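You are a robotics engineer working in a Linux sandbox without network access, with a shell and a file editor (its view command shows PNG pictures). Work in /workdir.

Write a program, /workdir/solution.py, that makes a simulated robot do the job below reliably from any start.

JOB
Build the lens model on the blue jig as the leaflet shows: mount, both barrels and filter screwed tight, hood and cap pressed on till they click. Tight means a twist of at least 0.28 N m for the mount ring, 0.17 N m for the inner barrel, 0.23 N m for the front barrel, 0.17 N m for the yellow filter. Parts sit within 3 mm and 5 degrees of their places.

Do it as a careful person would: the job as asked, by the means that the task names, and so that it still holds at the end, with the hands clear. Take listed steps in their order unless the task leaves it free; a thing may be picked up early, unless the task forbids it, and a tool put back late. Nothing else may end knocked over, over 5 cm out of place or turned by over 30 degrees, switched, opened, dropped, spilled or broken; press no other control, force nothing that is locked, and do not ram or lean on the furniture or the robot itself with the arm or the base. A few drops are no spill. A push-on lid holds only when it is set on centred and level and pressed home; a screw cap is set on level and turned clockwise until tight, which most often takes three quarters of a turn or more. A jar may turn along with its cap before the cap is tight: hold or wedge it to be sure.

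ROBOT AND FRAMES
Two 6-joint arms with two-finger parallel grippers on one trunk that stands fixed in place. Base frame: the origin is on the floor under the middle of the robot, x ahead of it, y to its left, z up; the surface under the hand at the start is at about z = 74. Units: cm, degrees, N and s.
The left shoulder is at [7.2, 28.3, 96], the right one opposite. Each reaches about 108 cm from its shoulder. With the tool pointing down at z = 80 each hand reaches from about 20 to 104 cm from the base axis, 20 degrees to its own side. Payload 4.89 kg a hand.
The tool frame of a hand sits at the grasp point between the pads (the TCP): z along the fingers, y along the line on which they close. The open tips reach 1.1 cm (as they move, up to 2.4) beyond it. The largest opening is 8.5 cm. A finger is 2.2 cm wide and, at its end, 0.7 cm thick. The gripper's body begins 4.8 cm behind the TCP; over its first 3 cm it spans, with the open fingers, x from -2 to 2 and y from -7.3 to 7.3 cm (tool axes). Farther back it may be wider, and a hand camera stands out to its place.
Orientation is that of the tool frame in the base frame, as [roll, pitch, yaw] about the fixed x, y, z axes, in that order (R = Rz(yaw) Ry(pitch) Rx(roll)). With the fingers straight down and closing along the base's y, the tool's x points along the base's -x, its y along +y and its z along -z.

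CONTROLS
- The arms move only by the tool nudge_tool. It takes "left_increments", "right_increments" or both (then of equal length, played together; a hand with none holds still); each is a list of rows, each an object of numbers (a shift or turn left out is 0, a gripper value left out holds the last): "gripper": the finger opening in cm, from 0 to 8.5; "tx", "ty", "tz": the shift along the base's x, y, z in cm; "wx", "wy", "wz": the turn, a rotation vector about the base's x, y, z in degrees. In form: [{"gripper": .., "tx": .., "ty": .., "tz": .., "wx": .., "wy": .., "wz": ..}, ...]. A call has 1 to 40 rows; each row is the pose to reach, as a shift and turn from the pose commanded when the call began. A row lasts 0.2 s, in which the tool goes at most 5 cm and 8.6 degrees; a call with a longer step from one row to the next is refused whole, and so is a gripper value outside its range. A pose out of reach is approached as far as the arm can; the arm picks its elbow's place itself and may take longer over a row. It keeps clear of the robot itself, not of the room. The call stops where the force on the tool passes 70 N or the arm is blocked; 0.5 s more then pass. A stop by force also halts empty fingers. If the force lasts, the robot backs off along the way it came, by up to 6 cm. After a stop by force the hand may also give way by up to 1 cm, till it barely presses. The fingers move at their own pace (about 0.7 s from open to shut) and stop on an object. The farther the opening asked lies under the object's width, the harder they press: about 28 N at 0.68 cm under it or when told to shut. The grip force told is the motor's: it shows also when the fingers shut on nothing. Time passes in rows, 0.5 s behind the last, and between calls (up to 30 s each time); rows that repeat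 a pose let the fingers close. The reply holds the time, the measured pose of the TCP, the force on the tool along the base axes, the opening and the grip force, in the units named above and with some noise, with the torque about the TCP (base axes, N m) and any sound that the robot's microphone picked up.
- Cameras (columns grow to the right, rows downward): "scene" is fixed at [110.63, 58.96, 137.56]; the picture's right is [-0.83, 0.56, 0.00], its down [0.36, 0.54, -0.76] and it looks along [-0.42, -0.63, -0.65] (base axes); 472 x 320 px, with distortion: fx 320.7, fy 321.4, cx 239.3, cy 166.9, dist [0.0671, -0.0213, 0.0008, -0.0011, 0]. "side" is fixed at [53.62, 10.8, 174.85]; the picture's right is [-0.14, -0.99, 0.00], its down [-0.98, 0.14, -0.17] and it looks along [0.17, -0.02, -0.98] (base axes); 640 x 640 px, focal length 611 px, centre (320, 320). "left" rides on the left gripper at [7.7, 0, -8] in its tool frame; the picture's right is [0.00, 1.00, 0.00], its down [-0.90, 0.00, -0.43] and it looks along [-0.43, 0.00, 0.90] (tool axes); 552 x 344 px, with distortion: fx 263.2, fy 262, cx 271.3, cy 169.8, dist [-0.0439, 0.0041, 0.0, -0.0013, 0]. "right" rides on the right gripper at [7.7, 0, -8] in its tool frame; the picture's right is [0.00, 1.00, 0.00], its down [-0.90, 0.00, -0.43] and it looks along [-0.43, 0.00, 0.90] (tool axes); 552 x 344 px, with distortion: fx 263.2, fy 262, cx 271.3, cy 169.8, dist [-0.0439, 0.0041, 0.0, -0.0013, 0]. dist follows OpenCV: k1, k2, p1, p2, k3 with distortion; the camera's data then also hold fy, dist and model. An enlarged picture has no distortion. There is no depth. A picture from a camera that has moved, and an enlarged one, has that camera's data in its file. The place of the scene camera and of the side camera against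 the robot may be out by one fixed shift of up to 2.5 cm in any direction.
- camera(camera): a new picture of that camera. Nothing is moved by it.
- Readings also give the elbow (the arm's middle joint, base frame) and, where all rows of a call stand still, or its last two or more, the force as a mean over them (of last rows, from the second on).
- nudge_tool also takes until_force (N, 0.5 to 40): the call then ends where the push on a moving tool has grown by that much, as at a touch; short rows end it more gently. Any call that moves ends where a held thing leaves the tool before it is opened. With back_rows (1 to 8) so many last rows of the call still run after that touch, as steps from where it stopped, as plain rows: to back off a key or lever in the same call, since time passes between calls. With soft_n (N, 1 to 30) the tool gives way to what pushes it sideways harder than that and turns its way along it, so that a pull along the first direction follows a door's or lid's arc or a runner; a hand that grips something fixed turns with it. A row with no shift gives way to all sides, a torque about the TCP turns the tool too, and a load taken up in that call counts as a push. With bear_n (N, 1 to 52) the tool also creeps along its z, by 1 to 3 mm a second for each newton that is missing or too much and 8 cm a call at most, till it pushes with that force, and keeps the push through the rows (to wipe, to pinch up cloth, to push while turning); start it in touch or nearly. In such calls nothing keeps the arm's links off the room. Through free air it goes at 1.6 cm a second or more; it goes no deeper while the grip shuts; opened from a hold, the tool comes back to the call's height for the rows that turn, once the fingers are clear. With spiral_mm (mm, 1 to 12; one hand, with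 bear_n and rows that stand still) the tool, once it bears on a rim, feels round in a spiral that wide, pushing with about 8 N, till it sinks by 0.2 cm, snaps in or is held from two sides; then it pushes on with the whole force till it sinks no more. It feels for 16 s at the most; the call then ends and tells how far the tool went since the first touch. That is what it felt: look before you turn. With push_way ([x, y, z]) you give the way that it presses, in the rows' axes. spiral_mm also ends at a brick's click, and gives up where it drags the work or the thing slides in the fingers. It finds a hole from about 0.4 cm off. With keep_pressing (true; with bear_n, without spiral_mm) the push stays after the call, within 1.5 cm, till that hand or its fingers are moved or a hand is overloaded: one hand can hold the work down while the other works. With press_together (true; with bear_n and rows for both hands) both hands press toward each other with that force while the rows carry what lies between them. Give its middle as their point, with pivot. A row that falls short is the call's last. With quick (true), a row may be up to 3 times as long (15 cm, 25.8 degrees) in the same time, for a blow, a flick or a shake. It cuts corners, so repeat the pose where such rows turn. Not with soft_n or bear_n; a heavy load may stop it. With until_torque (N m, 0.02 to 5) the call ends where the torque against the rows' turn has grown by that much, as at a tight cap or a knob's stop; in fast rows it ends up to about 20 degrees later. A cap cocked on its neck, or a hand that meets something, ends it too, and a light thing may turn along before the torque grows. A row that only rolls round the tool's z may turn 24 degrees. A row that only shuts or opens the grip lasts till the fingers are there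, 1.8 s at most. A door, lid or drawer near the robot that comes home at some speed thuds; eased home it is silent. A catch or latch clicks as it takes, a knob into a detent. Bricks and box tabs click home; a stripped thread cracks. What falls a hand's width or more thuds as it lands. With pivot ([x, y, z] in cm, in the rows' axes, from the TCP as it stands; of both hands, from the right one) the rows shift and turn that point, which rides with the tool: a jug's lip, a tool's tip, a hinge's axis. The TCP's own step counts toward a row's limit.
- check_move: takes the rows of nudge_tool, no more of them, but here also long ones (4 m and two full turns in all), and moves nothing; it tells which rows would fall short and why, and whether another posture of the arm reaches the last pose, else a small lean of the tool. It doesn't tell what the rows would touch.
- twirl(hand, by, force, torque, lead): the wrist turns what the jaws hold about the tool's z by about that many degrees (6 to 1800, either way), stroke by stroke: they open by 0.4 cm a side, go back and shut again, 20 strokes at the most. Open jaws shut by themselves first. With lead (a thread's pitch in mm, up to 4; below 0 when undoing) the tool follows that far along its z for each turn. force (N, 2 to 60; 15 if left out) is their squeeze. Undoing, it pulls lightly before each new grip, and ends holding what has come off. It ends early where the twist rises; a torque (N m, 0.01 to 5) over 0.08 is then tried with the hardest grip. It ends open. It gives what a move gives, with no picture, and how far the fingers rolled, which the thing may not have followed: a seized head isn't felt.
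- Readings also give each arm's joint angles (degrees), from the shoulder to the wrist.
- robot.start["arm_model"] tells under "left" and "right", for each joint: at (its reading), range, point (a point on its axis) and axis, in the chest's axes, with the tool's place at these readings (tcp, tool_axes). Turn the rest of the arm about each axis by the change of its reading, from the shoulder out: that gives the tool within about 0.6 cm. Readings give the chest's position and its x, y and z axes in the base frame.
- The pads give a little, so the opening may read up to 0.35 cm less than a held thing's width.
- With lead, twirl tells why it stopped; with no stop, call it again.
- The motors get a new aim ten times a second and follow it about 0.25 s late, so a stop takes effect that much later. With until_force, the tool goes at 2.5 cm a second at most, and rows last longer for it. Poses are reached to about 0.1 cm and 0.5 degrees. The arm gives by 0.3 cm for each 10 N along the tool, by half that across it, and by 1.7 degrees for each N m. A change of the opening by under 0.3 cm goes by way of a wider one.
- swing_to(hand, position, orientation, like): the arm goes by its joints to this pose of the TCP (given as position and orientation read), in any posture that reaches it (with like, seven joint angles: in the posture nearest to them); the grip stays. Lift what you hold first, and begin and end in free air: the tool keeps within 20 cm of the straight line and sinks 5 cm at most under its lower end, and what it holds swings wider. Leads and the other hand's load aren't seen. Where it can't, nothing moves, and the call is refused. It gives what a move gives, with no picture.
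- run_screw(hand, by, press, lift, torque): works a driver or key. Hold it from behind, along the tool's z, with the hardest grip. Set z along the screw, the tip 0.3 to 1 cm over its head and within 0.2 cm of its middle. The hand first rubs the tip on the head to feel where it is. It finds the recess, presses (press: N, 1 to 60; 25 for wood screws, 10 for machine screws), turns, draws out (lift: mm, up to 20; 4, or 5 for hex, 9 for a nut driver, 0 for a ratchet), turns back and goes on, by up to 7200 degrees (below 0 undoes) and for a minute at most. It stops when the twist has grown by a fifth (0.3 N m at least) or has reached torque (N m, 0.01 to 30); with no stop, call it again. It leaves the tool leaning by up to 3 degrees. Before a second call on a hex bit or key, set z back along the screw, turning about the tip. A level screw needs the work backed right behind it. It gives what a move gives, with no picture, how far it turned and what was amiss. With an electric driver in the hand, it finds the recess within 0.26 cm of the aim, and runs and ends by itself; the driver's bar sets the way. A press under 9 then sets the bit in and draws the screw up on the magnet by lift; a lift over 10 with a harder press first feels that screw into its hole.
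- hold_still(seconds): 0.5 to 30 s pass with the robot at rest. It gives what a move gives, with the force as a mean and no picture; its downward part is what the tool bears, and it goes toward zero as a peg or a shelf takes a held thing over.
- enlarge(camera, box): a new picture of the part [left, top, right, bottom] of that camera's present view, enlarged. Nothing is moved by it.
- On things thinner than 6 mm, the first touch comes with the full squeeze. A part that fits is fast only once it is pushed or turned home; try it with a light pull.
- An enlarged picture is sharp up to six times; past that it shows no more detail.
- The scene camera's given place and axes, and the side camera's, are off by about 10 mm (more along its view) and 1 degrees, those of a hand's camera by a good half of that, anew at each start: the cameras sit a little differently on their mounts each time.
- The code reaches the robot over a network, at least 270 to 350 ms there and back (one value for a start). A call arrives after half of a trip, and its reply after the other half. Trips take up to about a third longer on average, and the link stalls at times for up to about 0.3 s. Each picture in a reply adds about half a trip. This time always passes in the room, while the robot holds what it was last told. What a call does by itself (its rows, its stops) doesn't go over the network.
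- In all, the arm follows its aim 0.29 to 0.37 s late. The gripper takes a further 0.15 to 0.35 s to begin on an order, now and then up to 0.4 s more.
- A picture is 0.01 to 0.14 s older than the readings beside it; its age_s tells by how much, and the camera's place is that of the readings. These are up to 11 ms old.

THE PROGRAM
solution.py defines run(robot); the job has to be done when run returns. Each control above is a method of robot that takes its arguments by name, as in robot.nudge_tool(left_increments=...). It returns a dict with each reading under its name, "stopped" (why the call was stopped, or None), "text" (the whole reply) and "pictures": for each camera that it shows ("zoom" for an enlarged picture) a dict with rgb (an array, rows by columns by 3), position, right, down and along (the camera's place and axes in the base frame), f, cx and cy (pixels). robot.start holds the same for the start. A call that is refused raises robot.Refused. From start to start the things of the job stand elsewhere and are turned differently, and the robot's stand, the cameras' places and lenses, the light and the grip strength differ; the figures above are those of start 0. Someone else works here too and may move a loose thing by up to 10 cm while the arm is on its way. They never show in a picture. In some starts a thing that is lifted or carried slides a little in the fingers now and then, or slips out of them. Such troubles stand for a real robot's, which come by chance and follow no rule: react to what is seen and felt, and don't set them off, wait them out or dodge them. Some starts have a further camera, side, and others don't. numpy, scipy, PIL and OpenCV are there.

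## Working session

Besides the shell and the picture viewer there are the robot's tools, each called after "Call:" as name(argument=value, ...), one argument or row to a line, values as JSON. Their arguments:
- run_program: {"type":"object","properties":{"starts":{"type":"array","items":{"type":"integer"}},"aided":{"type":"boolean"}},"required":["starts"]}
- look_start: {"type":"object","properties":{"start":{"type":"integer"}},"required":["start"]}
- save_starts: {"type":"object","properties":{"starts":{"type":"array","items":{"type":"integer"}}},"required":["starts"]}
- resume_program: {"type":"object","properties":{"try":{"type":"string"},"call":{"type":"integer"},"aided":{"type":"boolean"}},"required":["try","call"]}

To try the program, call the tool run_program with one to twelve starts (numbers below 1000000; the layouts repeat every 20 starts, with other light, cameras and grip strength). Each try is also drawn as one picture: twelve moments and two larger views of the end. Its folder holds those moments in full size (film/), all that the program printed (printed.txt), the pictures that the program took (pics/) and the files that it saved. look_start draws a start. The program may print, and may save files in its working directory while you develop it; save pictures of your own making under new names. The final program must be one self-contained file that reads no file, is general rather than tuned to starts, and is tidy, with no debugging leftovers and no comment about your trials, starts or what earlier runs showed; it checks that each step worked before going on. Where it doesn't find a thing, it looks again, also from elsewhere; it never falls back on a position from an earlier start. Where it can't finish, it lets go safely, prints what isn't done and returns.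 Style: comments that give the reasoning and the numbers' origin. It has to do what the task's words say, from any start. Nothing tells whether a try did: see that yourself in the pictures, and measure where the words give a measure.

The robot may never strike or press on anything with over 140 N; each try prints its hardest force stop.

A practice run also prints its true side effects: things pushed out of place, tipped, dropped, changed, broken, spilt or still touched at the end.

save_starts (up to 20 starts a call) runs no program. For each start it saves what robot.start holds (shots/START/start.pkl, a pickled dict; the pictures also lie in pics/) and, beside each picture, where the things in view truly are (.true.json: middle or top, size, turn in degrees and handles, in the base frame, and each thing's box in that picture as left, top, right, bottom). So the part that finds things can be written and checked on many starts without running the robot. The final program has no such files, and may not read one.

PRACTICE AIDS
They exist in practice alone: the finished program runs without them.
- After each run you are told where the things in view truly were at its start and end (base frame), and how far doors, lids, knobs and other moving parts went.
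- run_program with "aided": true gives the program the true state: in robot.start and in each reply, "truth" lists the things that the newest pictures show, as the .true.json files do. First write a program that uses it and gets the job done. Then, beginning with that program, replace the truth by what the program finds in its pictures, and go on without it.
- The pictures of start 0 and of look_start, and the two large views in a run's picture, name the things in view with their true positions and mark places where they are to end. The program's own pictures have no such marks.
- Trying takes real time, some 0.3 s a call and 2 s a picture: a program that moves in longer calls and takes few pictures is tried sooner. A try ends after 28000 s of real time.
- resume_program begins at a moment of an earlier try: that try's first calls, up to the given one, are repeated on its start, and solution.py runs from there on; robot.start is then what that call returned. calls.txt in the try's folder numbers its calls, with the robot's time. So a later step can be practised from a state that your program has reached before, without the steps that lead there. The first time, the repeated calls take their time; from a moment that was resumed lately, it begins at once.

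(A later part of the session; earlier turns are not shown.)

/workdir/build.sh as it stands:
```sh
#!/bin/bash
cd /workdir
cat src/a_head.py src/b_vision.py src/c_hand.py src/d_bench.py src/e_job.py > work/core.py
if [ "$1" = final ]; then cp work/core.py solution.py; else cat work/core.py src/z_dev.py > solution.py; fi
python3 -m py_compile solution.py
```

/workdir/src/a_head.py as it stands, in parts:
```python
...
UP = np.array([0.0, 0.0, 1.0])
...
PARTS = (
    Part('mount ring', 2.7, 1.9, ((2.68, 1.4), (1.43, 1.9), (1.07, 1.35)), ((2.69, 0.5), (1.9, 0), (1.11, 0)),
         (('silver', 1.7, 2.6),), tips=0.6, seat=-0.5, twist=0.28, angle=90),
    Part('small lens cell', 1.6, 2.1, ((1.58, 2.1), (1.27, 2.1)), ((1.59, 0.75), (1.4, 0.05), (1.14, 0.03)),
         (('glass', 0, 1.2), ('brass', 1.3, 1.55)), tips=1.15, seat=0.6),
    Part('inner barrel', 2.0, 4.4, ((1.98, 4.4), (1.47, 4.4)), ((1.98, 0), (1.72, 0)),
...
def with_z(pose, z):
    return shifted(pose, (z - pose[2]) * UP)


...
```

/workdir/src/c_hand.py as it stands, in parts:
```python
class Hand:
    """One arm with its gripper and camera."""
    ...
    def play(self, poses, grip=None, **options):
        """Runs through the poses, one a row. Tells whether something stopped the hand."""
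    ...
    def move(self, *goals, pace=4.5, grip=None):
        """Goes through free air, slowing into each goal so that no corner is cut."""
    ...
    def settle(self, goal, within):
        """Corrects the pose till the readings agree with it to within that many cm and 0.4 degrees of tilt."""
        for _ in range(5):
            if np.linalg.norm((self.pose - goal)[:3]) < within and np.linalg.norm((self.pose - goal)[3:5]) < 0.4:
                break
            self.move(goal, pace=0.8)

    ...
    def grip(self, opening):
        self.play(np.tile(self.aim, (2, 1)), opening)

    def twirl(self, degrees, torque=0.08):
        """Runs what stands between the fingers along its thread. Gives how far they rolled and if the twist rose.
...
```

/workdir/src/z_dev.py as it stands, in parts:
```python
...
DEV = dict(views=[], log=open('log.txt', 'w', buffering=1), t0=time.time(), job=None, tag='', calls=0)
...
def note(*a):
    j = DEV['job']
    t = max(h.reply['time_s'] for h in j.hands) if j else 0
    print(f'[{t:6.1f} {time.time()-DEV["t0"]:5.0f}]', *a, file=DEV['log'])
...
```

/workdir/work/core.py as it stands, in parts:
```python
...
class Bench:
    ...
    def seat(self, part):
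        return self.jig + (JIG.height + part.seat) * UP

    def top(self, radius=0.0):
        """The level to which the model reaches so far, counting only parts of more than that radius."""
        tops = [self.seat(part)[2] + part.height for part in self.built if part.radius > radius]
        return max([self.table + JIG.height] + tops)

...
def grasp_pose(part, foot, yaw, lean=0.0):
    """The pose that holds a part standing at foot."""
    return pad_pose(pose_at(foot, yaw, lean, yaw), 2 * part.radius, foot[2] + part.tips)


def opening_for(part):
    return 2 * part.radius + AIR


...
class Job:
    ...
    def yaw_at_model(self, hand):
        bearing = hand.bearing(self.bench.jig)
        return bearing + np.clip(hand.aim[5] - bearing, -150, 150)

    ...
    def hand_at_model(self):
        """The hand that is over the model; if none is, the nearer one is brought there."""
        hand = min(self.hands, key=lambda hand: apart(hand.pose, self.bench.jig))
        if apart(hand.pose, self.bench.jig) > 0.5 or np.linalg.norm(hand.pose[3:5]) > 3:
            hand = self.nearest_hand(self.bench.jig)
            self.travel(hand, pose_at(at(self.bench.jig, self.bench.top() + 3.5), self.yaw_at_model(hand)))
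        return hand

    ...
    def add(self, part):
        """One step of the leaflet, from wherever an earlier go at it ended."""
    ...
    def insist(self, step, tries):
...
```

```bash
cd /workdir; cat runs/026_start26/log.txt | cut -c1-400; echo; cat runs/027_start26/log.txt | cut -c1-400
```

```text
{'position': array([ 68.71, -55.5 , 131.16]), 'right': array([ 0.9993, -0.0366,  0.    ]), 'down': array([-0.0205, -0.5586, -0.8292]), 'along': array([ 0.0304,  0.8286, -0.559 ]), 'f': 392.1, 'cx': 239.3, 'cy': 166.9, 'fy': 392.9, 'dist': array([ 0.0671, -0.0213,  0.0008, -0.0011,  0.    ]), 'model': 'radial', 'age_s': 0.103} [280, 167, 304, 183]
{'position': array([ 68.71, -55.5 , 131.16]), 'right': array([ 0.9993, -0.0366,  0.    ]), 'down': array([-0.0205, -0.5586, -0.8292]), 'along': array([ 0.0304,  0.8286, -0.559 ]), 'f': 6079.9, 'cx': -579.9, 'cy': 34.3, 'age_s': 0.093} (319, 472, 3)
start apert -141 80.2 79.7 None | large 159 82.7 81.9 None | mount -149 76.4 75.4 None | inner 65 79.1 76.9 None | front 162 82.7 80.9 None
rolled 120.0 False apert -141 80.2 79.7 None | large 159 82.7 81.9 None | mount -149 76.4 75.4 None | inner 65 79.1 76.9 None | front 42 82.7 80.9 None
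rolled 120.0 False apert -141 80.2 79.7 None | large 159 82.7 81.9 None | mount -149 76.4 75.4 None | inner 65 79.1 76.9 None | front -78 82.6 80.9 None
rolled 120.0 False apert -141 80.2 79.7 None | large 159 82.7 81.9 None | mount -149 76.4 75.4 None | inner 65 79.1 76.9 None | front 162 82.6 80.9 None
rolled 120.0 False apert -141 80.2 79.7 None | large 159 82.7 81.9 None | mount -149 76.4 75.4 None | inner 65 79.1 76.9 None | front 42 82.6 80.8 None
rolled 120.0 False apert -141 80.2 79.7 None | large 159 82.7 81.9 None | mount -149 76.4 75.4 None | inner 65 79.1 76.9 None | front -77 82.6 80.8 None
rolled 120.0 False apert -141 80.2 79.7 None | large 159 82.7 81.9 None | mount -149 76.4 75.4 None | inner 65 79.1 76.9 None | front 163 82.5 80.8 None
rolled 120.0 False apert -141 80.2 79.7 None | large 159 82.7 81.9 None | mount -149 76.4 75.4 None | inner 65 79.1 76.9 None | front 43 82.5 80.8 None
rolled 120.0 False apert -141 80.2 79.7 None | large 159 82.7 81.9 None | mount -149 76.4 75.4 None | inner 65 79.1 76.9 None | front -77 82.5 80.7 None
rolled 93.0 True apert -141 80.2 79.7 None | large 157 82.7 81.9 None | mount -149 76.4 75.4 None | inner 65 79.1 76.9 None | front -177 82.5 80.7 None
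joints [9.6, 52.0, 0.0, 57.8, 110.1, 88.9, -41.6]
turn [0.09, 0.07] apert -141 80.2 79.7 None | large 153 82.7 81.9 None | mount -149 76.4 75.4 None | inner 65 79.1 76.9 None | front 164 82.5 80.7 None
turn [0.09, 0.12] apert -141 80.2 79.7 None | large 148 82.7 81.9 None | mount -149 76.4 75.4 None | inner 65 79.1 76.9 None | front 144 82.5 80.7 None
turn [0.14, 0.16] apert -141 80.2 79.7 None | large 142 82.7 81.9 None | mount -149 76.4 75.4 None | inner 65 79.1 76.9 None | front 124 82.5 80.7 None
turn [0.23, 0.21] apert -141 80.2 79.7 None | large 136 82.7 81.9 None | mount -149 76.4 75.4 None | inner 65 79.1 76.9 None | front 105 82.5 80.7 None
turn [0.16, 0.26] apert -141 80.2 79.7 None | large 130 82.7 81.9 None | mount -149 76.4 75.4 None | inner 65 79.1 76.9 None | front 92 82.5 80.7 None
turn [0.25, 0.31] apert -141 80.2 79.7 None | large 123 82.7 81.9 None | mount -149 76.4 75.4 None | inner 65 79.1 76.9 None | front 74 82.5 80.7 None
turn [0.25, 0.3] apert -141 80.2 79.7 None | large 120 82.7 81.9 None | mount -149 76.4 75.4 None | inner 65 79.1 76.9 None | front 69 82.5 80.7 None
turn [0.45, 0.42] apert -141 80.2 79.7 None | large 112 82.7 81.9 None | mount -149 76.4 75.4 None | inner 65 79.2 76.9 None | front 49 82.5 80.7 None
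turn [0.5, 0.47] apert -141 80.2 79.7 None | large 105 82.7 81.9 None | mount -149 76.4 75.4 None | inner 65 79.2 77.0 None | front 35 82.5 80.7 None

{'position': array([ 68.71, -55.5 , 131.16]), 'right': array([ 0.9993, -0.0366,  0.    ]), 'down': array([-0.0205, -0.5586, -0.8292]), 'along': array([ 0.0304,  0.8286, -0.559 ]), 'f': 392.1, 'cx': 239.3, 'cy': 166.9, 'fy': 392.9, 'dist': array([ 0.0671, -0.0213,  0.0008, -0.0011,  0.    ]), 'model': 'radial', 'age_s': 0.092} [280, 167, 304, 183]
{'position': array([ 68.71, -55.5 , 131.16]), 'right': array([ 0.9993, -0.0366,  0.    ]), 'down': array([-0.0205, -0.5586, -0.8292]), 'along': array([ 0.0304,  0.8286, -0.559 ]), 'f': 6079.9, 'cx': -579.9, 'cy': 34.3, 'age_s': 0.085} (319, 472, 3)
start apert -140 74.5 74.0 None | large 158 82.7 81.9 None | mount -145 76.4 75.4 None | inner 49 79.1 76.9 None | front 162 82.7 80.9 None
rolled 120.0 False apert -140 74.5 74.0 None | large 158 82.7 81.9 None | mount -145 76.4 75.4 None | inner 49 79.1 76.9 None | front 41 82.7 80.9 None
rolled 120.0 False apert -140 74.5 74.0 None | large 158 82.7 81.9 None | mount -145 76.4 75.4 None | inner 49 79.1 76.9 None | front -78 82.6 80.9 None
rolled 120.0 False apert -140 74.5 74.0 None | large 158 82.7 81.9 None | mount -145 76.4 75.4 None | inner 49 79.1 76.9 None | front 162 82.6 80.9 None
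rolled 120.0 False apert -140 74.5 74.0 None | large 158 82.7 81.9 None | mount -145 76.4 75.4 None | inner 49 79.1 76.9 None | front 42 82.6 80.8 None
rolled 120.0 False apert -140 74.5 74.0 None | large 158 82.7 81.9 None | mount -145 76.4 75.4 None | inner 49 79.1 76.9 None | front -78 82.6 80.8 None
rolled 120.0 False apert -140 74.5 74.0 None | large 158 82.7 81.9 None | mount -145 76.4 75.4 None | inner 49 79.1 76.9 None | front 162 82.5 80.8 None
rolled 120.0 False apert -140 74.5 74.0 None | large 158 82.7 81.9 None | mount -145 76.4 75.4 None | inner 49 79.1 76.9 None | front 42 82.5 80.8 None
rolled 120.0 False apert -140 74.5 74.0 None | large 158 82.7 81.9 None | mount -145 76.4 75.4 None | inner 49 79.1 76.9 None | front -78 82.5 80.7 None
rolled 93.0 True apert -140 74.5 74.0 None | large 90 82.7 81.9 None | mount -145 76.4 75.4 None | inner 49 79.1 76.9 None | front -173 82.5 80.7 None
joints [10.0, 52.7, 0.0, 55.7, 107.3, 90.5, -55.4]
turn [0.21, 0.29] apert -140 74.5 74.0 None | large 71 82.7 81.9 None | mount -145 76.4 75.4 None | inner 49 79.1 76.9 None | front 168 82.5 80.7 None
turn [0.92, 0.39] apert -140 74.5 74.0 None | large 64 82.7 81.9 None | mount -145 76.4 75.4 None | inner 49 79.1 76.9 None | front 162 82.5 80.7 None
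turn [0.88, 0.45] apert -140 74.5 74.0 None | large 64 82.7 81.9 None | mount -145 76.4 75.4 None | inner 49 79.1 76.9 None | front 162 82.5 80.7 None
turn [0.7, 0.17] apert -140 74.5 74.0 None | large 64 82.7 81.9 None | mount -145 76.4 75.4 None | inner 49 79.1 76.9 None | front 162 82.5 80.7 None
turn [0.89, 0.33] apert -140 74.5 74.0 None | large 64 82.7 81.9 None | mount -145 76.4 75.4 None | inner 49 79.1 76.9 None | front 162 82.5 80.7 None
turn [0.89, 0.48] apert -140 74.5 74.0 None | large 64 82.7 81.9 None | mount -145 76.4 75.4 None | inner 49 79.1 76.9 None | front 162 82.5 80.7 None
turn [0.7, 0.15] apert -140 74.5 74.0 None | large 64 82.7 81.9 None | mount -145 76.4 75.4 None | inner 49 79.1 76.9 None | front 162 82.5 80.7 None
turn [0.84, 0.37] apert -140 74.5 74.0 None | large 64 82.7 81.9 None | mount -145 76.4 75.4 None | inner 49 79.1 76.9 None | front 162 82.5 80.7 None
turn [0.81, 0.47] apert -140 74.5 74.0 None | large 64 82.7 81.9 None | mount -145 76.4 75.4 None | inner 49 79.1 76.9 None | front 162 82.5 80.7 None
```

```bash
cd /workdir && cat > work/past.py <<'E'
import pickle, glob, sys, os, numpy as np
for d in sorted(glob.glob('runs/01[4-9]_*') + glob.glob('runs/02[0-3]_*')):
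    f = d + '/views.pkl'
    if not os.path.exists(f): continue
    v = pickle.load(open(f, 'rb'))
    on = [x for x in v if x['part'] == 'front barrel' and x['caller'][0] == 'set_on' and 'front barrel' in x['truth']]
    later = [x for x in v if x['part'] in ('yellow filter', 'lens hood', 'hood cap') and 'front barrel' in x['truth'] and x['caller'][0] == 'set_on']
    if not on or not later: continue
    a = on[-1]['truth']
    w = lambda x: (x + 180) % 360 - 180
    past = [round(w(a['front barrel']['yaw'] - x['truth']['front barrel']['yaw'])) for x in later]
    b = later[-1]['truth']
    g = lambda t, n: t.get(n, {})
    print(d[5:], 'past', past, 'large', round(w(g(a, 'large lens cell').get('yaw', 0) - g(later[0]['truth'], 'large lens cell').get('yaw', 0))),
          [(n[:5], g(b, n).get('centre', [0, 0, 0])[2], g(b, n).get('foot_top_z'), g(b, n).get('tilt')) for n in ('inner barrel', 'aperture ring', 'front barrel')])
E
python3 work/past.py
```

```text
017_start10 past [80, 89, 89] large 8 [('inner', 79.1, [76.9, 81.3], 0), ('apert', 80.2, [79.7, 80.7], 0), ('front', 82.5, [80.7, 84.2], 0)]
017_start12 past [94, 92, 92] large 6 [('inner', 79.1, [76.9, 81.3], 0), ('apert', 80.2, [79.7, 80.7], 0), ('front', 82.5, [80.7, 84.2], 0)]
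017_start19 past [77, 88, 88] large 0 [('inner', 79.1, [76.9, 81.3], 0), ('apert', 80.2, [79.7, 80.7], 0), ('front', 82.5, [80.7, 84.2], 0)]
017_start23 past [91, 93, 93] large 5 [('inner', 79.1, [76.9, 81.3], 0), ('apert', 80.2, [79.7, 80.7], 0), ('front', 82.5, [80.7, 84.2], 0)]
017_start24 past [54, 53, 53] large 10 [('inner', 79.1, [76.9, 81.3], 0), ('apert', 80.2, [79.7, 80.7], 0), ('front', 82.5, [80.7, 84.2], 0)]
017_start26 past [55, 71, 71] large 5 [('inner', 79.1, [76.9, 81.3], 0), ('apert', 80.2, [79.7, 80.7], 0), ('front', 82.5, [80.7, 84.2], 0)]
017_start27 past [90, 90, 90] large 15 [('inner', 79.1, [76.9, 81.3], 0), ('apert', 80.2, [79.7, 80.7], 0), ('front', 82.5, [80.7, 84.2], 0)]
017_start28 past [52, 55, 55] large 7 [('inner', 79.1, [76.9, 81.3], 0), ('apert', 80.2, [79.7, 80.7], 0), ('front', 82.5, [80.7, 84.2], 0)]
017_start29 past [74, 72, 72] large 7 [('inner', 79.1, [76.9, 81.3], 0), ('apert', 80.2, [79.7, 80.7], 0), ('front', 82.5, [80.7, 84.2], 0)]
017_start34 past [108, 110, 110] large 12 [('inner', 79.2, [77.0, 81.4], 0), ('apert', 80.2, [79.7, 80.7], 0), ('front', 82.5, [80.7, 84.2], 0)]
017_start40 past [102, 110, 110] large 7 [('inner', 79.2, [77.0, 81.4], 0), ('apert', 80.2, [79.7, 80.7], 0), ('front', 82.5, [80.7, 84.2], 0)]
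017_start42 past [95, 97, 97] large 4 [('inner', 79.1, [76.9, 81.4], 0), ('apert', 80.2, [79.7, 80.7], 0), ('front', 82.5, [80.7, 84.2], 0)]
018_start10 past [79, 85] large 4 [('inner', 79.1, [76.9, 81.3], 0), ('apert', 80.2, [79.7, 80.7], 0), ('front', 82.5, [80.7, 84.2], 0)]
018_start23 past [80, 81, 81] large 2 [('inner', 79.1, [76.9, 81.3], 0), ('apert', 80.2, [79.7, 80.7], 0), ('front', 82.5, [80.7, 84.2], 0)]
018_start28 past [72] large 5 [('inner', 79.1, [76.9, 81.3], 0), ('apert', 80.2, [79.7, 80.7], 0), ('front', 82.5, [80.7, 84.2], 0)]
018_start29 past [90, 101] large 7 [('inner', 79.1, [76.9, 81.3], 0), ('apert', 80.2, [79.7, 80.7], 0), ('front', 82.5, [80.7, 84.2], 0)]
018_start31 past [68, 79, 79] large 8 [('inner', 79.1, [76.9, 81.3], 0), ('apert', 80.2, [79.7, 80.7], 0), ('front', 82.5, [80.7, 84.2], 0)]
018_start34 past [67] large 5 [('inner', 79.1, [76.9, 81.3], 0), ('apert', 80.2, [79.7, 80.7], 0), ('front', 82.5, [80.7, 84.2], 0)]
018_start42 past [79, 90, 90] large 7 [('inner', 79.1, [76.9, 81.3], 0), ('apert', 80.2, [79.7, 80.7], 0), ('front', 82.5, [80.7, 84.2], 0)]
019_start10 past [79, 86] large 11 [('inner', 79.1, [76.9, 81.3], 0), ('apert', 80.2, [79.7, 80.7], 0), ('front', 82.5, [80.7, 84.2], 0)]
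019_start23 past [95, 94, 94] large 2 [('inner', 79.1, [76.9, 81.3], 0), ('apert', 80.2, [79.7, 80.7], 0), ('front', 82.5, [80.7, 84.2], 0)]
019_start28 past [50, 61, 61] large 9 [('inner', 79.1, [76.9, 81.3], 0), ('apert', 80.2, [79.7, 80.7], 0), ('front', 82.5, [80.7, 84.2], 0)]
019_start29 past [90] large 7 [('inner', 79.1, [76.9, 81.3], 0), ('apert', 80.2, [79.7, 80.7], 0), ('front', 82.5, [80.7, 84.2], 0)]
019_start31 past [65, 71] large 8 [('inner', 79.1, [76.9, 81.3], 0), ('apert', 80.2, [79.7, 80.7], 0), ('front', 82.5, [80.7, 84.2], 0)]
019_start40 past [88, 90, 90] large 7 [('inner', 79.1, [76.9, 81.3], 0), ('apert', 80.2, [79.7, 80.7], 0), ('front', 82.5, [80.7, 84.2], 0)]
019_start42 past [99, 98, 98] large 8 [('inner', 79.1, [76.9, 81.3], 0), ('apert', 80.2, [79.7, 80.7], 0), ('front', 82.5, [80.7, 84.2], 0)]
019_start5 past [88, 84, 84] large 7 [('inner', 79.1, [76.9, 81.3], 0), ('apert', 80.2, [79.7, 80.7], 0), ('front', 82.5, [80.7, 84.2], 0)]
019_start7 past [108, 103] large 6 [('inner', 79.2, [77.0, 81.4], 0), ('apert', 80.2, [79.7, 80.7], 0), ('front', 82.5, [80.7, 84.2], 0)]
021_start10 past [95, 109, 109] large 19 [('inner', 79.1, [76.9, 81.3], 0), ('apert', 80.2, [79.7, 80.7], 0), ('front', 82.5, [80.7, 84.2], 0)]
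021_start3 past [92, 94, 94] large 5 [('inner', 79.1, [76.9, 81.3], 0), ('apert', 80.2, [79.7, 80.7], 0), ('front', 82.5, [80.7, 84.2], 0)]
021_start5 past [102, 126, 126] large 28 [('inner', 79.2, [77.0, 81.4], 0), ('apert', 80.2, [79.7, 80.7], 0), ('front', 82.5, [80.7, 84.2], 0)]
023_start12 past [54] large 56 [('inner', 79.1, [76.9, 81.3], 0), ('apert', 80.2, [79.7, 80.7], 0), ('front', 82.5, [80.7, 84.2], 0)]
023_start19 past [55] large 59 [('inner', 79.1, [76.9, 81.3], 0), ('apert', 80.2, [79.7, 80.7], 0), ('front', 82.5, [80.7, 84.2], 0)]
023_start26 past [49] large 32 [('inner', 79.1, [76.9, 81.3], 0), ('apert', 80.2, [79.7, 80.7], 0), ('front', 82.5, [80.7, 84.2], 0)]
023_start40 past [53] large 35 [('inner', 79.1, [76.9, 81.3], 0), ('apert', 80.2, [79.7, 80.7], 0), ('front', 82.5, [80.7, 84.2], 0)]
```

```bash
cd /workdir && cat > work/exp12.py <<'E'
import numpy as np, pickle
def run(robot):
    name = 'left'
    log = open('log.txt', 'w', buffering=1)
    N = lambda rows, **o: robot.nudge_tool(**{name + '_increments': rows}, **o)
    def show(tag):
        r = robot.camera(camera='scene')
        print(tag, ' | '.join(f"{t['name'][:5]} {t['yaw']:.0f} {t['centre'][2]} {t['foot_top_z'][0]}" for t in r['truth'] if t['name'][:5] in ('front', 'inner', 'large', 'apert', 'mount')), file=log)
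        return {t['name']: t for t in r['truth']}
    rings = show('start')['aperture ring']['centre'][2] > 78
    z0 = robot.start[name + '_position'][2]
    for k in range(3):
        r = robot.twirl(hand=name, by=1440, force=12, torque=0.08, lead=0.75)
        show(f"rolled {r.get('fingers rolled')} {bool(r['stopped'])}")
        if r['stopped']: break
    def regrip(yaw):
        r = N([dict(gripper=6.4)] * 2)
        j7 = r[name + '_joint angles'][-1]
        back = yaw + j7
        n = int(abs(back) / 7) + 1
        print('joints', r[name + '_joint angles'], 'back', back, file=log)
        for part in range(2):
            r = N([dict(wz=back / 2 * i / n, tz=(z0 - r[name + '_position'][2]) * i / n) for i in range(1, n + 1)])
        print('joints', r[name + '_joint angles'], file=log)
        return N([dict(gripper=0)] * 2)
    def steps(count, step, **o):
        out = []
        for k in range(count):
            r = N([dict(wz=-step * min(i / 4, 1)) for i in range(1, 9)], **o)
            out.append(f"{r[name + '_torque'][2]:.2f}/{r[name + '_force'][2]:.0f}" + ('S' if r['stopped'] else '') + str(r.get('heard', '')))
            if k % 4 == 3: show(f'turn {step} {o} ' + ' '.join(out) + f" z {r[name + '_position'][2]}"); out = []
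    regrip(40)
    if rings:
        r = N([dict()] * 8, bear_n=40); print(r['text'][-300:], file=log)
        steps(16, 4, bear_n=40)
        regrip(40)
        steps(8, 4)
        regrip(-150)
        steps(16, -10)
    else:
        r = N([dict(tz=0.15 * i) for i in range(1, 5)]); print(r[name + '_force'], file=log)
        steps(16, 4)
E
cp work/exp12.py solution.py
```

```text
(no output)
```

Call:
resume_program(
  try="025_start26",
  call=308,
  aided=true,
)

```text
start 26: the program ran to its end; ended at 972 s after 66 calls; force stops 0; side effects: lens nose is still touched; picture: runs/028_start26/film.png
truly, at the start (base frame, cm): small lens cell middle [82.1, -10.2, 75.1], turned -119.0 degrees; scale ring middle [66.7, 19.7, 74.5], turned 97.0 degrees; ribbed focus ring middle [81.6, 32.7, 74.9], turned -120.0 degrees; aperture ring middle [71.0, 6.4, 74.5], turned -140.0 degrees; iris unit middle [90.9, 33.6, 74.8], turned 105.0 degrees; large lens cell middle [78.7, 25.0, 74.8], turned 158.0 degrees; mount ring middle [65.6, 38.0, 74.9], turned -55.0 degrees; inner barrel middle [94.8, 46.3, 76.2], turned 65.0 degrees; front barrel middle [93.1, 10.8, 75.7], turned 162.0 degrees; yellow filter middle [67.8, -10.0, 74.6], turned 107.0 degrees; lens hood middle [77.4, 46.2, 75.4], turned 177.0 degrees; hood cap middle [95.8, -4.1, 74.7], turned 39.0 degrees
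truly, at the end (base frame, cm): scale ring middle [83.0, 15.0, 77.5], turned -106.0 degrees; ribbed focus ring middle [83.0, 15.0, 78.9], turned 30.0 degrees; aperture ring middle [83.0, 14.9, 80.3], turned 9.0 degrees; large lens cell middle [83.0, 14.9, 82.8], turned -89.0 degrees; mount ring middle [83.0, 14.9, 76.4], turned 4.0 degrees; front barrel middle [83.1, 14.9, 82.5], turned -103.0 degrees; yellow filter middle [67.8, -10.0, 74.6], turned 107.0 degrees; lens hood middle [77.4, 46.2, 75.4], turned 177.0 degrees; hood cap middle [95.8, -4.1, 74.7], turned 39.0 degrees; leaflet middle [113.3, 13.8, 87.3], turned -88.0 degrees
```

Call:
resume_program(
  try="024_start26",
  call=287,
  aided=true,
)

```text
start 26: the program ran to its end; ended at 864 s after 30 calls; force stops 0; side effects: lens nose is still touched; picture: runs/029_start26/film.png
truly, at the start (base frame, cm): small lens cell middle [82.1, -10.2, 75.1], turned -119.0 degrees; scale ring middle [66.7, 19.7, 74.5], turned 97.0 degrees; ribbed focus ring middle [81.6, 32.7, 74.9], turned -120.0 degrees; aperture ring middle [71.0, 6.4, 74.5], turned -140.0 degrees; iris unit middle [90.9, 33.6, 74.8], turned 105.0 degrees; large lens cell middle [78.7, 25.0, 74.8], turned 158.0 degrees; mount ring middle [65.6, 38.0, 74.9], turned -55.0 degrees; inner barrel middle [94.8, 46.3, 76.2], turned 65.0 degrees; front barrel middle [93.1, 10.8, 75.7], turned 162.0 degrees; yellow filter middle [67.8, -10.0, 74.6], turned 107.0 degrees; lens hood middle [77.4, 46.2, 75.4], turned 177.0 degrees; hood cap middle [95.8, -4.1, 74.7], turned 39.0 degrees
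truly, at the end (base frame, cm): scale ring middle [66.7, 19.7, 74.5], turned 97.0 degrees; ribbed focus ring middle [81.6, 32.7, 74.9], turned -120.0 degrees; aperture ring middle [71.0, 6.4, 74.5], turned -140.0 degrees; large lens cell middle [83.0, 15.0, 82.7], turned 59.0 degrees; mount ring middle [83.0, 15.0, 76.4], turned -145.0 degrees; inner barrel middle [83.0, 15.0, 79.1], turned 49.0 degrees; front barrel middle [83.0, 15.0, 82.5], turned 162.0 degrees; yellow filter middle [67.8, -10.0, 74.6], turned 107.0 degrees; lens hood middle [77.4, 46.2, 75.4], turned 177.0 degrees; hood cap middle [95.8, -4.1, 74.7], turned 39.0 degrees; leaflet middle [113.3, 13.8, 87.3], turned -88.0 degrees
```

```bash
cd /workdir; cat runs/028_start26/log.txt | cut -c1-300; echo; cat runs/029_start26/log.txt | cut -c1-300
```

```text
start apert -141 80.2 79.7 | large 159 82.7 81.9 | mount -149 76.4 75.4 | front 162 82.7 80.9
rolled 1022.0 True apert -141 80.2 79.7 | large 158 82.7 81.9 | mount -149 76.4 75.4 | front -178 82.5 80.7
joints [10.1, 52.2, 0.0, 57.6, 110.1, 90.6, -15.8] back 24.2
joints [10.1, 52.3, 0.0, 57.3, 109.5, 90.7, 8.5]
ight_grip_force: 0.1
right_joint angles: [-17.9, -8.3, 0.0, 112.8, 104.6, 89.8, -18.0]
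right_elbow: [0.25, -39.52, 138.03]
left joints allow a turn about the tool's z of: [180.0, -160.0]
chest position: [-0.1, -0.01, 96.0]
chest axes: [[1.0, 0.0, 0.0011], [0.0, 1.0, 0.0002], [-0.0011, -0.0002, 1.0]]
turn 4 {'bear_n': 40} 0.21/38 0.34/41 0.27/40 0.28/41 z 82.73 apert -144 80.2 79.7 | large 153 82.7 81.9 | mount -149 76.4 75.4 | front 173 82.5 80.7
turn 4 {'bear_n': 40} 0.40/41 0.46/41 0.44/39 0.43/41 z 82.73 apert -144 80.2 79.7 | large 146 82.7 81.9 | mount -149 76.4 75.4 | front 158 82.5 80.7
turn 4 {'bear_n': 40} 0.40/41 0.38/40 0.44/40 0.53/39 z 82.73 apert -144 80.2 79.7 | large 139 82.7 81.9 | mount -149 76.4 75.4 | front 143 82.5 80.7
turn 4 {'bear_n': 40} 0.48/42 0.51/39 0.46/39 0.50/40 z 82.72 apert -144 80.2 79.7 | large 131 82.7 81.9 | mount -149 76.4 75.4 | front 127 82.5 80.7
joints [9.9, 53.0, 0.0, 59.1, 112.8, 89.8, -54.6] back -14.600000000000001
joints [9.9, 52.0, 0.0, 58.0, 110.7, 90.1, -70.2]
turn 4 {} 0.13/-0 0.21/-1 0.14/1 0.21/0 z 84.66 apert -144 80.2 79.7 | large 125 82.7 81.9 | mount -149 76.4 75.4 | front 117 82.5 80.7
turn 4 {} 0.19/0 0.22/0 0.26/0 0.24/-0 z 84.66 apert -145 80.2 79.7 | large 116 82.7 81.9 | mount -149 76.4 75.4 | front 101 82.5 80.7
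joints [9.8, 51.8, 0.0, 58.3, 110.7, 89.7, -102.3] back -252.3
joints [9.8, 52.4, 0.0, 57.1, 109.4, 89.4, -175.4]
turn -10 {} -0.21/1 -0.19/0 -0.10/0 -0.01/0 z 84.66 apert -111 80.2 79.7 | large 151 82.7 81.9 | mount -116 76.4 75.4 | front 136 82.5 80.7
turn -10 {} -0.03/1 -0.04/-0 -0.04/0 -0.05/1 z 84.68 apert -71 80.2 79.7 | large -169 82.7 81.9 | mount -76 76.4 75.4 | front 177 82.5 80.7
turn -10 {} -0.06/2 -0.02/0 -0.01/2 0.02/1 z 84.71 apert -31 80.3 79.7 | large -129 82.8 81.9 | mount -36 76.4 75.4 | front -143 82.5 80.7
turn -10 {} -0.02/3 -0.02/3 0.01/2 -0.03/3 z 84.71 apert 9 80.3 79.7 | large -89 82.8 81.9 | mount 4 76.4 75.4 | front -103 82.5 80.7

start apert -140 74.5 74.0 | large 158 82.7 81.9 | mount -145 76.4 75.4 | inner 49 79.1 76.9 | front 162 82.7 80.9
rolled 910.0 False apert -140 74.5 74.0 | large 158 82.7 81.9 | mount -145 76.4 75.4 | inner 49 79.1 76.9 | front -28 82.5 80.8
rolled 107.0 True apert -140 74.5 74.0 | large 82 82.7 81.9 | mount -145 76.4 75.4 | inner 49 79.1 76.9 | front -175 82.5 80.7
joints [9.6, 52.3, 0.0, 57.3, 109.4, 89.1, -58.0] back -18.0
joints [9.6, 52.3, 0.0, 57.2, 108.9, 89.2, -76.0]
[1.1, 2.5, -15.9]
turn 4 {} 0.13/-18 0.17/-19 0.22/-18 0.29/-19 z 84.69 apert -140 74.5 74.0 | large 67 82.7 81.9 | mount -145 76.4 75.4 | inner 49 79.1 76.9 | front 170 82.5 80.7
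turn 4 {} 0.28/-19 0.28/-13 0.08/-10 0.28/-9 z 84.97 apert -140 74.5 74.0 | large 60 82.7 81.9 | mount -145 76.4 75.4 | inner 49 79.1 76.9 | front 163 82.5 80.7
turn 4 {} 0.73/-8 0.87/-8 0.58/-6 0.44/-6 z 85.11 apert -140 74.5 74.0 | large 59 82.7 81.9 | mount -145 76.4 75.4 | inner 49 79.1 76.9 | front 162 82.5 80.7
turn 4 {} 0.14/-3 0.30/-4 0.81/-3 0.66/-4 z 85.22 apert -140 74.5 74.0 | large 59 82.7 81.9 | mount -145 76.4 75.4 | inner 49 79.1 76.9 | front 162 82.5 80.7
```

```bash
cd /workdir && python3 - <<'E'
import json,glob
for s in (6,0,3,5,10,8,2):
    d=json.load(open(f'/workdir/shots/{s}/pics/000_scene.true.json'))
    print(s,[ (t['name'],t['yaw']) for t in d['things'] if t['name']=='mount ring'])
E
grep -h "grip 0 " runs/017_start{10,23,24,28,29,34,42}/log.txt | awk '{print $(NF)}' | head -0
for d in runs/017_*; do echo -n "$d "; grep -m1 "grip 0 " $d/log.txt | sed 's/.* w //'; done
```

```text
6 [('mount ring', -55.0)]
0 [('mount ring', 101.0)]
3 [('mount ring', -55.0)]
5 [('mount ring', -147.0)]
10 [('mount ring', 77.0)]
8 [('mount ring', -137.0)]
2 [('mount ring', 107.0)]
runs/017_start10 5.28 30.6  
runs/017_start12 5.35 20.7  
runs/017_start19 5.42 20.8  
runs/017_start23 5.38 31.4  
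runs/017_start24 5.39 29.7  
runs/017_start26 5.35 41.5  
runs/017_start27 5.35 21.5  
runs/017_start28 5.41 29.5  
runs/017_start29 5.42 33.3  
runs/017_start34 5.35 33.2  
runs/017_start40 5.37 43.1  
runs/017_start42 0.0 25.0  
```

View /workdir/start0/pics/000_scene.png

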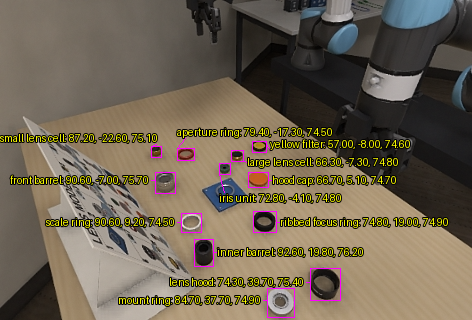

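```bash
cd /workdir && ls work/*.png | head -60; ls runs | head -20; ls runs/001*/pics | head -40
```

```text
work/leaf.png
work/m.png
work/m1.png
work/scenes0.png
work/scenes1.png
002_start0
003_start0
004_start0
005_start0
006_start0
007_start14
008_start14
009_start14
010_start3
010_start4
010_start7
010_start9
011_start0
011_start14
011_start3
011_start7
012_start3
013_start1
013_start2
013_start4ls: cannot access 'runs/001*/pics': No such file or directory
```

View /workdir/work/leaf.png

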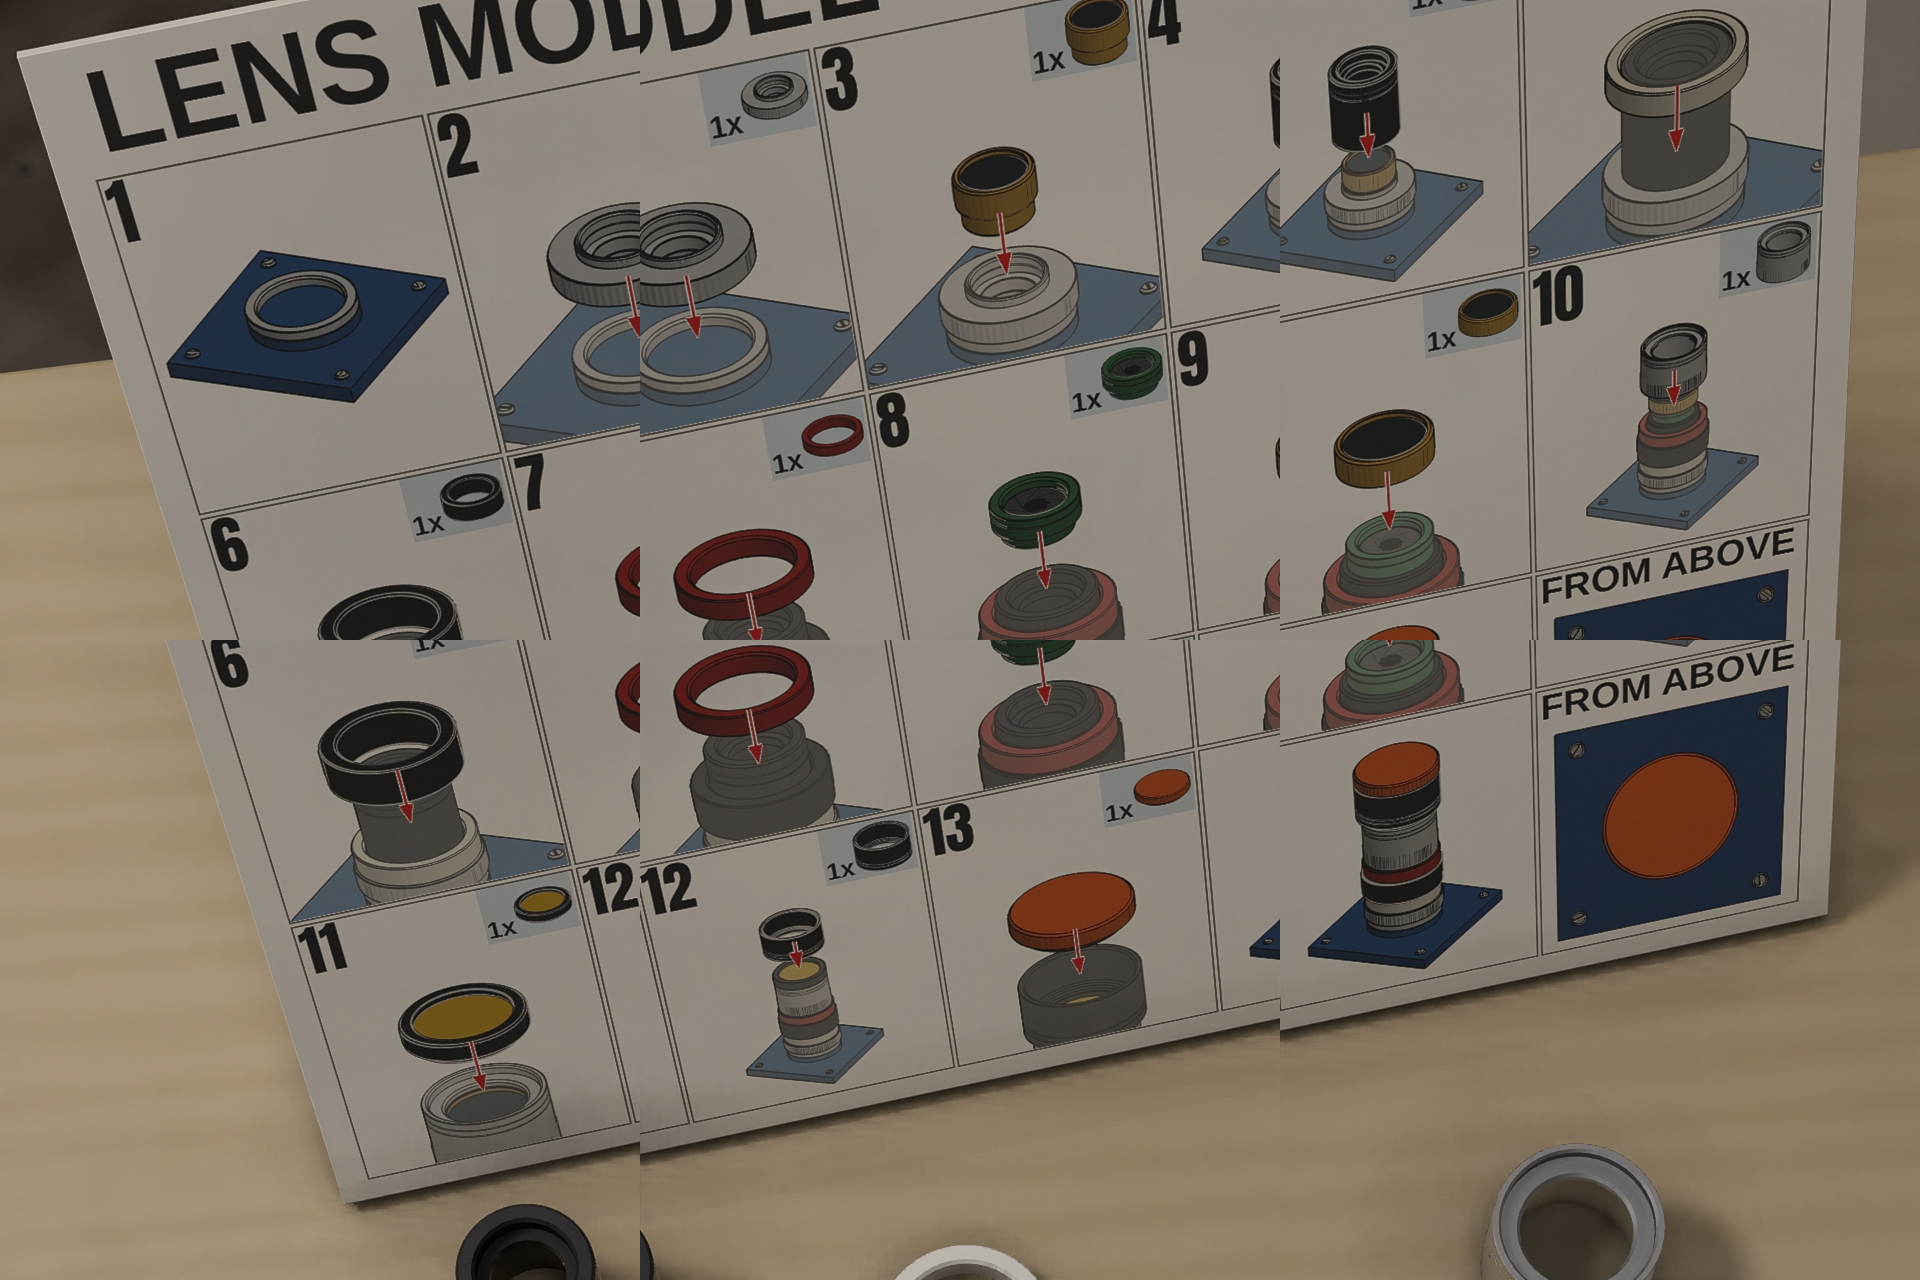

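```bash
cd /workdir && cat > work/exp13.py <<'E'

def _yaws(j):
    r = j.robot.camera(camera='scene')
    return ' '.join(f"{t['name'][:5]}:{t['yaw']:.0f}/{t['centre'][2]}/{t['foot_top_z'][0]}" for t in r['truth'] if np.hypot(*(np.array(t['centre'][:2]) - j.bench.jig[:2])) < 1 and 'yaw' in t)
_tighten = Hand.tighten
def _tighten2(hand, torque):
    j = DEV['job']
    note('RAMP before', DEV['tag'], _yaws(j))
    hand.grip(0); out = []; high = 0
    for k in range(36 if DEV['tag'] == 'front barrel' else 12):
        hand.play(hand.aim - np.minimum(np.arange(1, 8) / 3, 1)[:, None] * [0, 0, 0, 0, 0, 4])
        tq = hand.reply[hand.name + '_torque'][2]
        out.append(f'{hand.pose[5]:.0f}:{tq:.2f}' + str(hand.reply.get('heard', '')))
        high += tq > 0.45
        if k % 6 == 5 or high > 1:
            note('RAMP', ' '.join(out), _yaws(j)); out = []
        if high > 1: break
    return True
Hand.tighten = _tighten2
def _build(j):
    yaw = [t['yaw'] for t in j.robot.start['truth'] if t['name'] == 'mount ring'][0]
    mount, small, inner, scale, focus, aperture, iris, large, front = PARTS[:9]
    if yaw == -55:
        aperture.seat, scale.seat = 1.0, 3.8
        order = [mount, small, inner, aperture, focus, scale, iris, large, front]
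    elif yaw == 101: order = [mount, inner, scale, focus, aperture, front]
    elif yaw == 77: order = [mount, small, inner, scale, focus, iris, large, front]
    else:
        order = PARTS[:9]
        screw = Job.screw
        def loose(j, part):
            if part is not inner: return screw(j, part)
            hand = j.hand_at_model()
            pose = grasp_pose(part, j.bench.seat(part) + 0.1 * UP, j.yaw_at_model(hand))
            hand.grip(opening_for(part)); hand.move(pose, pace=1.5); hand.settle(pose, 0.08)
            hand.twirl(450); hand.twirl(450)
            note('RAMP loose', _yaws(j))
            hand.grip(opening_for(part)); hand.move(with_z(hand.aim, j.bench.top() + 3.5), pace=2.0)
        Job.screw = loose
    note('RAMP variant', [p.name for p in order])
    j.insist(j.prepare, 4)
    for part in order:
        j.rolled = 0.0
        j.insist(lambda _: j.add(part), 4)
Job.build = _build
E
./build.sh && cat work/exp13.py >> solution.py && python3 -m py_compile solution.py
```

```text
(no output)
```

Call:
run_program(
  starts=[26,40,10,28],
  aided=true,
)

```text
start 26: the program ran to its end; ended at 783 s after 285 calls; force stops 0; side effects: none; picture: runs/030_start26/film.png
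truly, at the start (base frame, cm): small lens cell middle [82.1, -10.2, 75.1], turned -119.0 degrees; scale ring middle [66.7, 19.7, 74.5], turned 97.0 degrees; ribbed focus ring middle [81.6, 32.7, 74.9], turned -120.0 degrees; aperture ring middle [71.0, 6.4, 74.5], turned -140.0 degrees; iris unit middle [90.9, 33.6, 74.8], turned 105.0 degrees; large lens cell middle [78.7, 25.0, 74.8], turned 158.0 degrees; mount ring middle [65.6, 38.0, 74.9], turned -55.0 degrees; inner barrel middle [94.8, 46.3, 76.2], turned 65.0 degrees; front barrel middle [93.1, 10.8, 75.7], turned 162.0 degrees; yellow filter middle [67.8, -10.0, 74.6], turned 107.0 degrees; lens hood middle [77.4, 46.2, 75.4], turned 177.0 degrees; hood cap middle [95.8, -4.1, 74.7], turned 39.0 degrees
truly, at the end (base frame, cm): small lens cell middle [83.0, 15.0, 77.6], turned -119.0 degrees; scale ring middle [83.0, 15.0, 80.2], turned 97.0 degrees; ribbed focus ring middle [83.0, 15.0, 78.8], turned -120.0 degrees; aperture ring middle [83.0, 15.0, 77.4], turned -141.0 degrees; iris unit middle [83.0, 15.0, 81.5], turned 86.0 degrees; large lens cell middle [83.0, 15.0, 82.7], turned 104.0 degrees; mount ring middle [83.0, 15.0, 76.4], turned -145.0 degrees; inner barrel middle [83.0, 15.0, 79.2], turned 65.0 degrees; front barrel middle [83.0, 15.0, 82.5], turned 46.0 degrees; yellow filter middle [67.8, -10.0, 74.6], turned 107.0 degrees; lens hood middle [77.4, 46.2, 75.4], turned 177.0 degrees; hood cap middle [95.8, -4.1, 74.7], turned 39.0 degrees

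start 40: the program ran to its end; ended at 664 s after 225 calls; force stops 0; side effects: none; picture: runs/030_start40/film.png
truly, at the start (base frame, cm): small lens cell middle [87.2, -22.6, 75.1], turned -130.0 degrees; scale ring middle [90.6, 9.2, 74.5], turned 117.0 degrees; ribbed focus ring middle [74.8, 19.0, 74.9], turned -31.0 degrees; aperture ring middle [79.4, -17.3, 74.5], turned 56.0 degrees; iris unit middle [72.8, -4.1, 74.8], turned 110.0 degrees; large lens cell middle [66.3, -7.3, 74.8], turned 44.0 degrees; mount ring middle [84.7, 37.7, 74.9], turned 101.0 degrees; inner barrel middle [92.6, 19.8, 76.2], turned -64.0 degrees; front barrel middle [90.6, -7.0, 75.7], turned 125.0 degrees; yellow filter middle [57.0, -8.0, 74.6], turned -86.0 degrees; lens hood middle [74.3, 39.7, 75.4], turned 100.0 degrees; hood cap middle [66.7, 5.1, 74.7], turned -96.0 degrees
truly, at the end (base frame, cm): small lens cell middle [87.2, -22.6, 75.1], turned -130.0 degrees; scale ring middle [78.0, 5.0, 77.4], turned 117.0 degrees; ribbed focus ring middle [78.0, 5.0, 78.8], turned -32.0 degrees; aperture ring middle [78.0, 4.9, 80.2], turned 55.0 degrees; iris unit middle [72.8, -4.1, 74.8], turned 110.0 degrees; large lens cell middle [66.3, -7.3, 74.8], turned 44.0 degrees; mount ring middle [78.0, 5.0, 76.4], turned 10.0 degrees; inner barrel middle [78.0, 5.0, 79.2], turned -64.0 degrees; front barrel middle [78.0, 5.0, 82.5], turned -12.0 degrees; yellow filter middle [57.0, -8.0, 74.6], turned -86.0 degrees; lens hood middle [74.3, 39.7, 75.4], turned 100.0 degrees; hood cap middle [66.7, 5.1, 74.7], turned -96.0 degrees

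start 10: the program ran to its end; ended at 671 s after 232 calls; force stops 0; side effects: none; picture: runs/030_start10/film.png
truly, at the start (base frame, cm): small lens cell middle [60.5, -12.1, 75.1], turned 21.0 degrees; scale ring middle [83.3, 9.7, 74.5], turned 100.0 degrees; ribbed focus ring middle [82.4, -2.5, 74.9], turned 24.0 degrees; aperture ring middle [80.5, -16.4, 74.5], turned -23.0 degrees; iris unit middle [44.9, 13.5, 74.8], turned -177.0 degrees; large lens cell middle [68.2, -8.6, 74.8], turned 48.0 degrees; mount ring middle [45.6, 27.2, 74.9], turned 77.0 degrees; inner barrel middle [59.1, 20.0, 76.2], turned -148.0 degrees; front barrel middle [63.2, -19.1, 75.7], turned -116.0 degrees; yellow filter middle [39.8, -4.2, 74.6], turned -170.0 degrees; lens hood middle [71.1, 31.7, 75.4], turned -90.0 degrees; hood cap middle [56.4, 8.7, 74.7], turned -95.0 degrees
truly, at the end (base frame, cm): small lens cell middle [68.0, 10.0, 77.6], turned 21.0 degrees; scale ring middle [68.0, 9.9, 77.4], turned 100.0 degrees; ribbed focus ring middle [68.0, 9.9, 78.8], turned 24.0 degrees; aperture ring middle [80.5, -16.4, 74.5], turned -23.0 degrees; iris unit middle [68.0, 9.9, 81.5], turned -180.0 degrees; large lens cell middle [68.0, 9.9, 82.7], turned -53.0 degrees; mount ring middle [68.0, 10.0, 76.4], turned -13.0 degrees; inner barrel middle [68.0, 10.0, 79.1], turned -148.0 degrees; front barrel middle [68.0, 10.0, 82.5], turned -116.0 degrees; yellow filter middle [39.8, -4.2, 74.6], turned -170.0 degrees; lens hood middle [71.1, 31.7, 75.4], turned -90.0 degrees; hood cap middle [56.4, 8.7, 74.7], turned -95.0 degrees

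start 28: the program ran to its end; ended at 734 s after 260 calls; force stops 0; side effects: none; picture: runs/030_start28/film.png
truly, at the start (base frame, cm): small lens cell middle [68.9, -5.7, 75.1], turned 36.0 degrees; scale ring middle [56.8, 8.1, 74.5], turned 132.0 degrees; ribbed focus ring middle [44.6, 5.5, 74.9], turned 115.0 degrees; aperture ring middle [71.7, -26.8, 74.5], turned -133.0 degrees; iris unit middle [81.8, 33.2, 74.8], turned 21.0 degrees; large lens cell middle [48.4, 19.4, 74.8], turned 130.0 degrees; mount ring middle [52.0, 36.5, 74.9], turned -137.0 degrees; inner barrel middle [76.9, 20.9, 76.2], turned -133.0 degrees; front barrel middle [66.4, 17.7, 75.7], turned -152.0 degrees; yellow filter middle [55.4, -2.8, 74.6], turned -39.0 degrees; lens hood middle [76.6, 8.1, 75.4], turned 81.0 degrees; hood cap middle [80.5, -25.5, 74.7], turned 163.0 degrees
truly, at the end (base frame, cm): small lens cell middle [68.0, 5.0, 77.6], turned 36.0 degrees; scale ring middle [68.0, 5.0, 77.4], turned 132.0 degrees; ribbed focus ring middle [68.0, 4.9, 78.8], turned 115.0 degrees; aperture ring middle [68.0, 5.0, 80.2], turned -134.0 degrees; iris unit middle [68.0, 5.0, 81.5], turned -179.0 degrees; large lens cell middle [68.0, 5.1, 82.7], turned -113.0 degrees; mount ring middle [68.0, 5.0, 76.4], turned 133.0 degrees; inner barrel middle [68.0, 5.0, 79.1], turned -134.0 degrees; front barrel middle [68.0, 5.0, 82.5], turned -64.0 degrees; yellow filter middle [55.4, -2.8, 74.6], turned -39.0 degrees; lens hood middle [76.6, 8.1, 75.4], turned 81.0 degrees; hood cap middle [80.5, -25.5, 74.7], turned 163.0 degrees
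```

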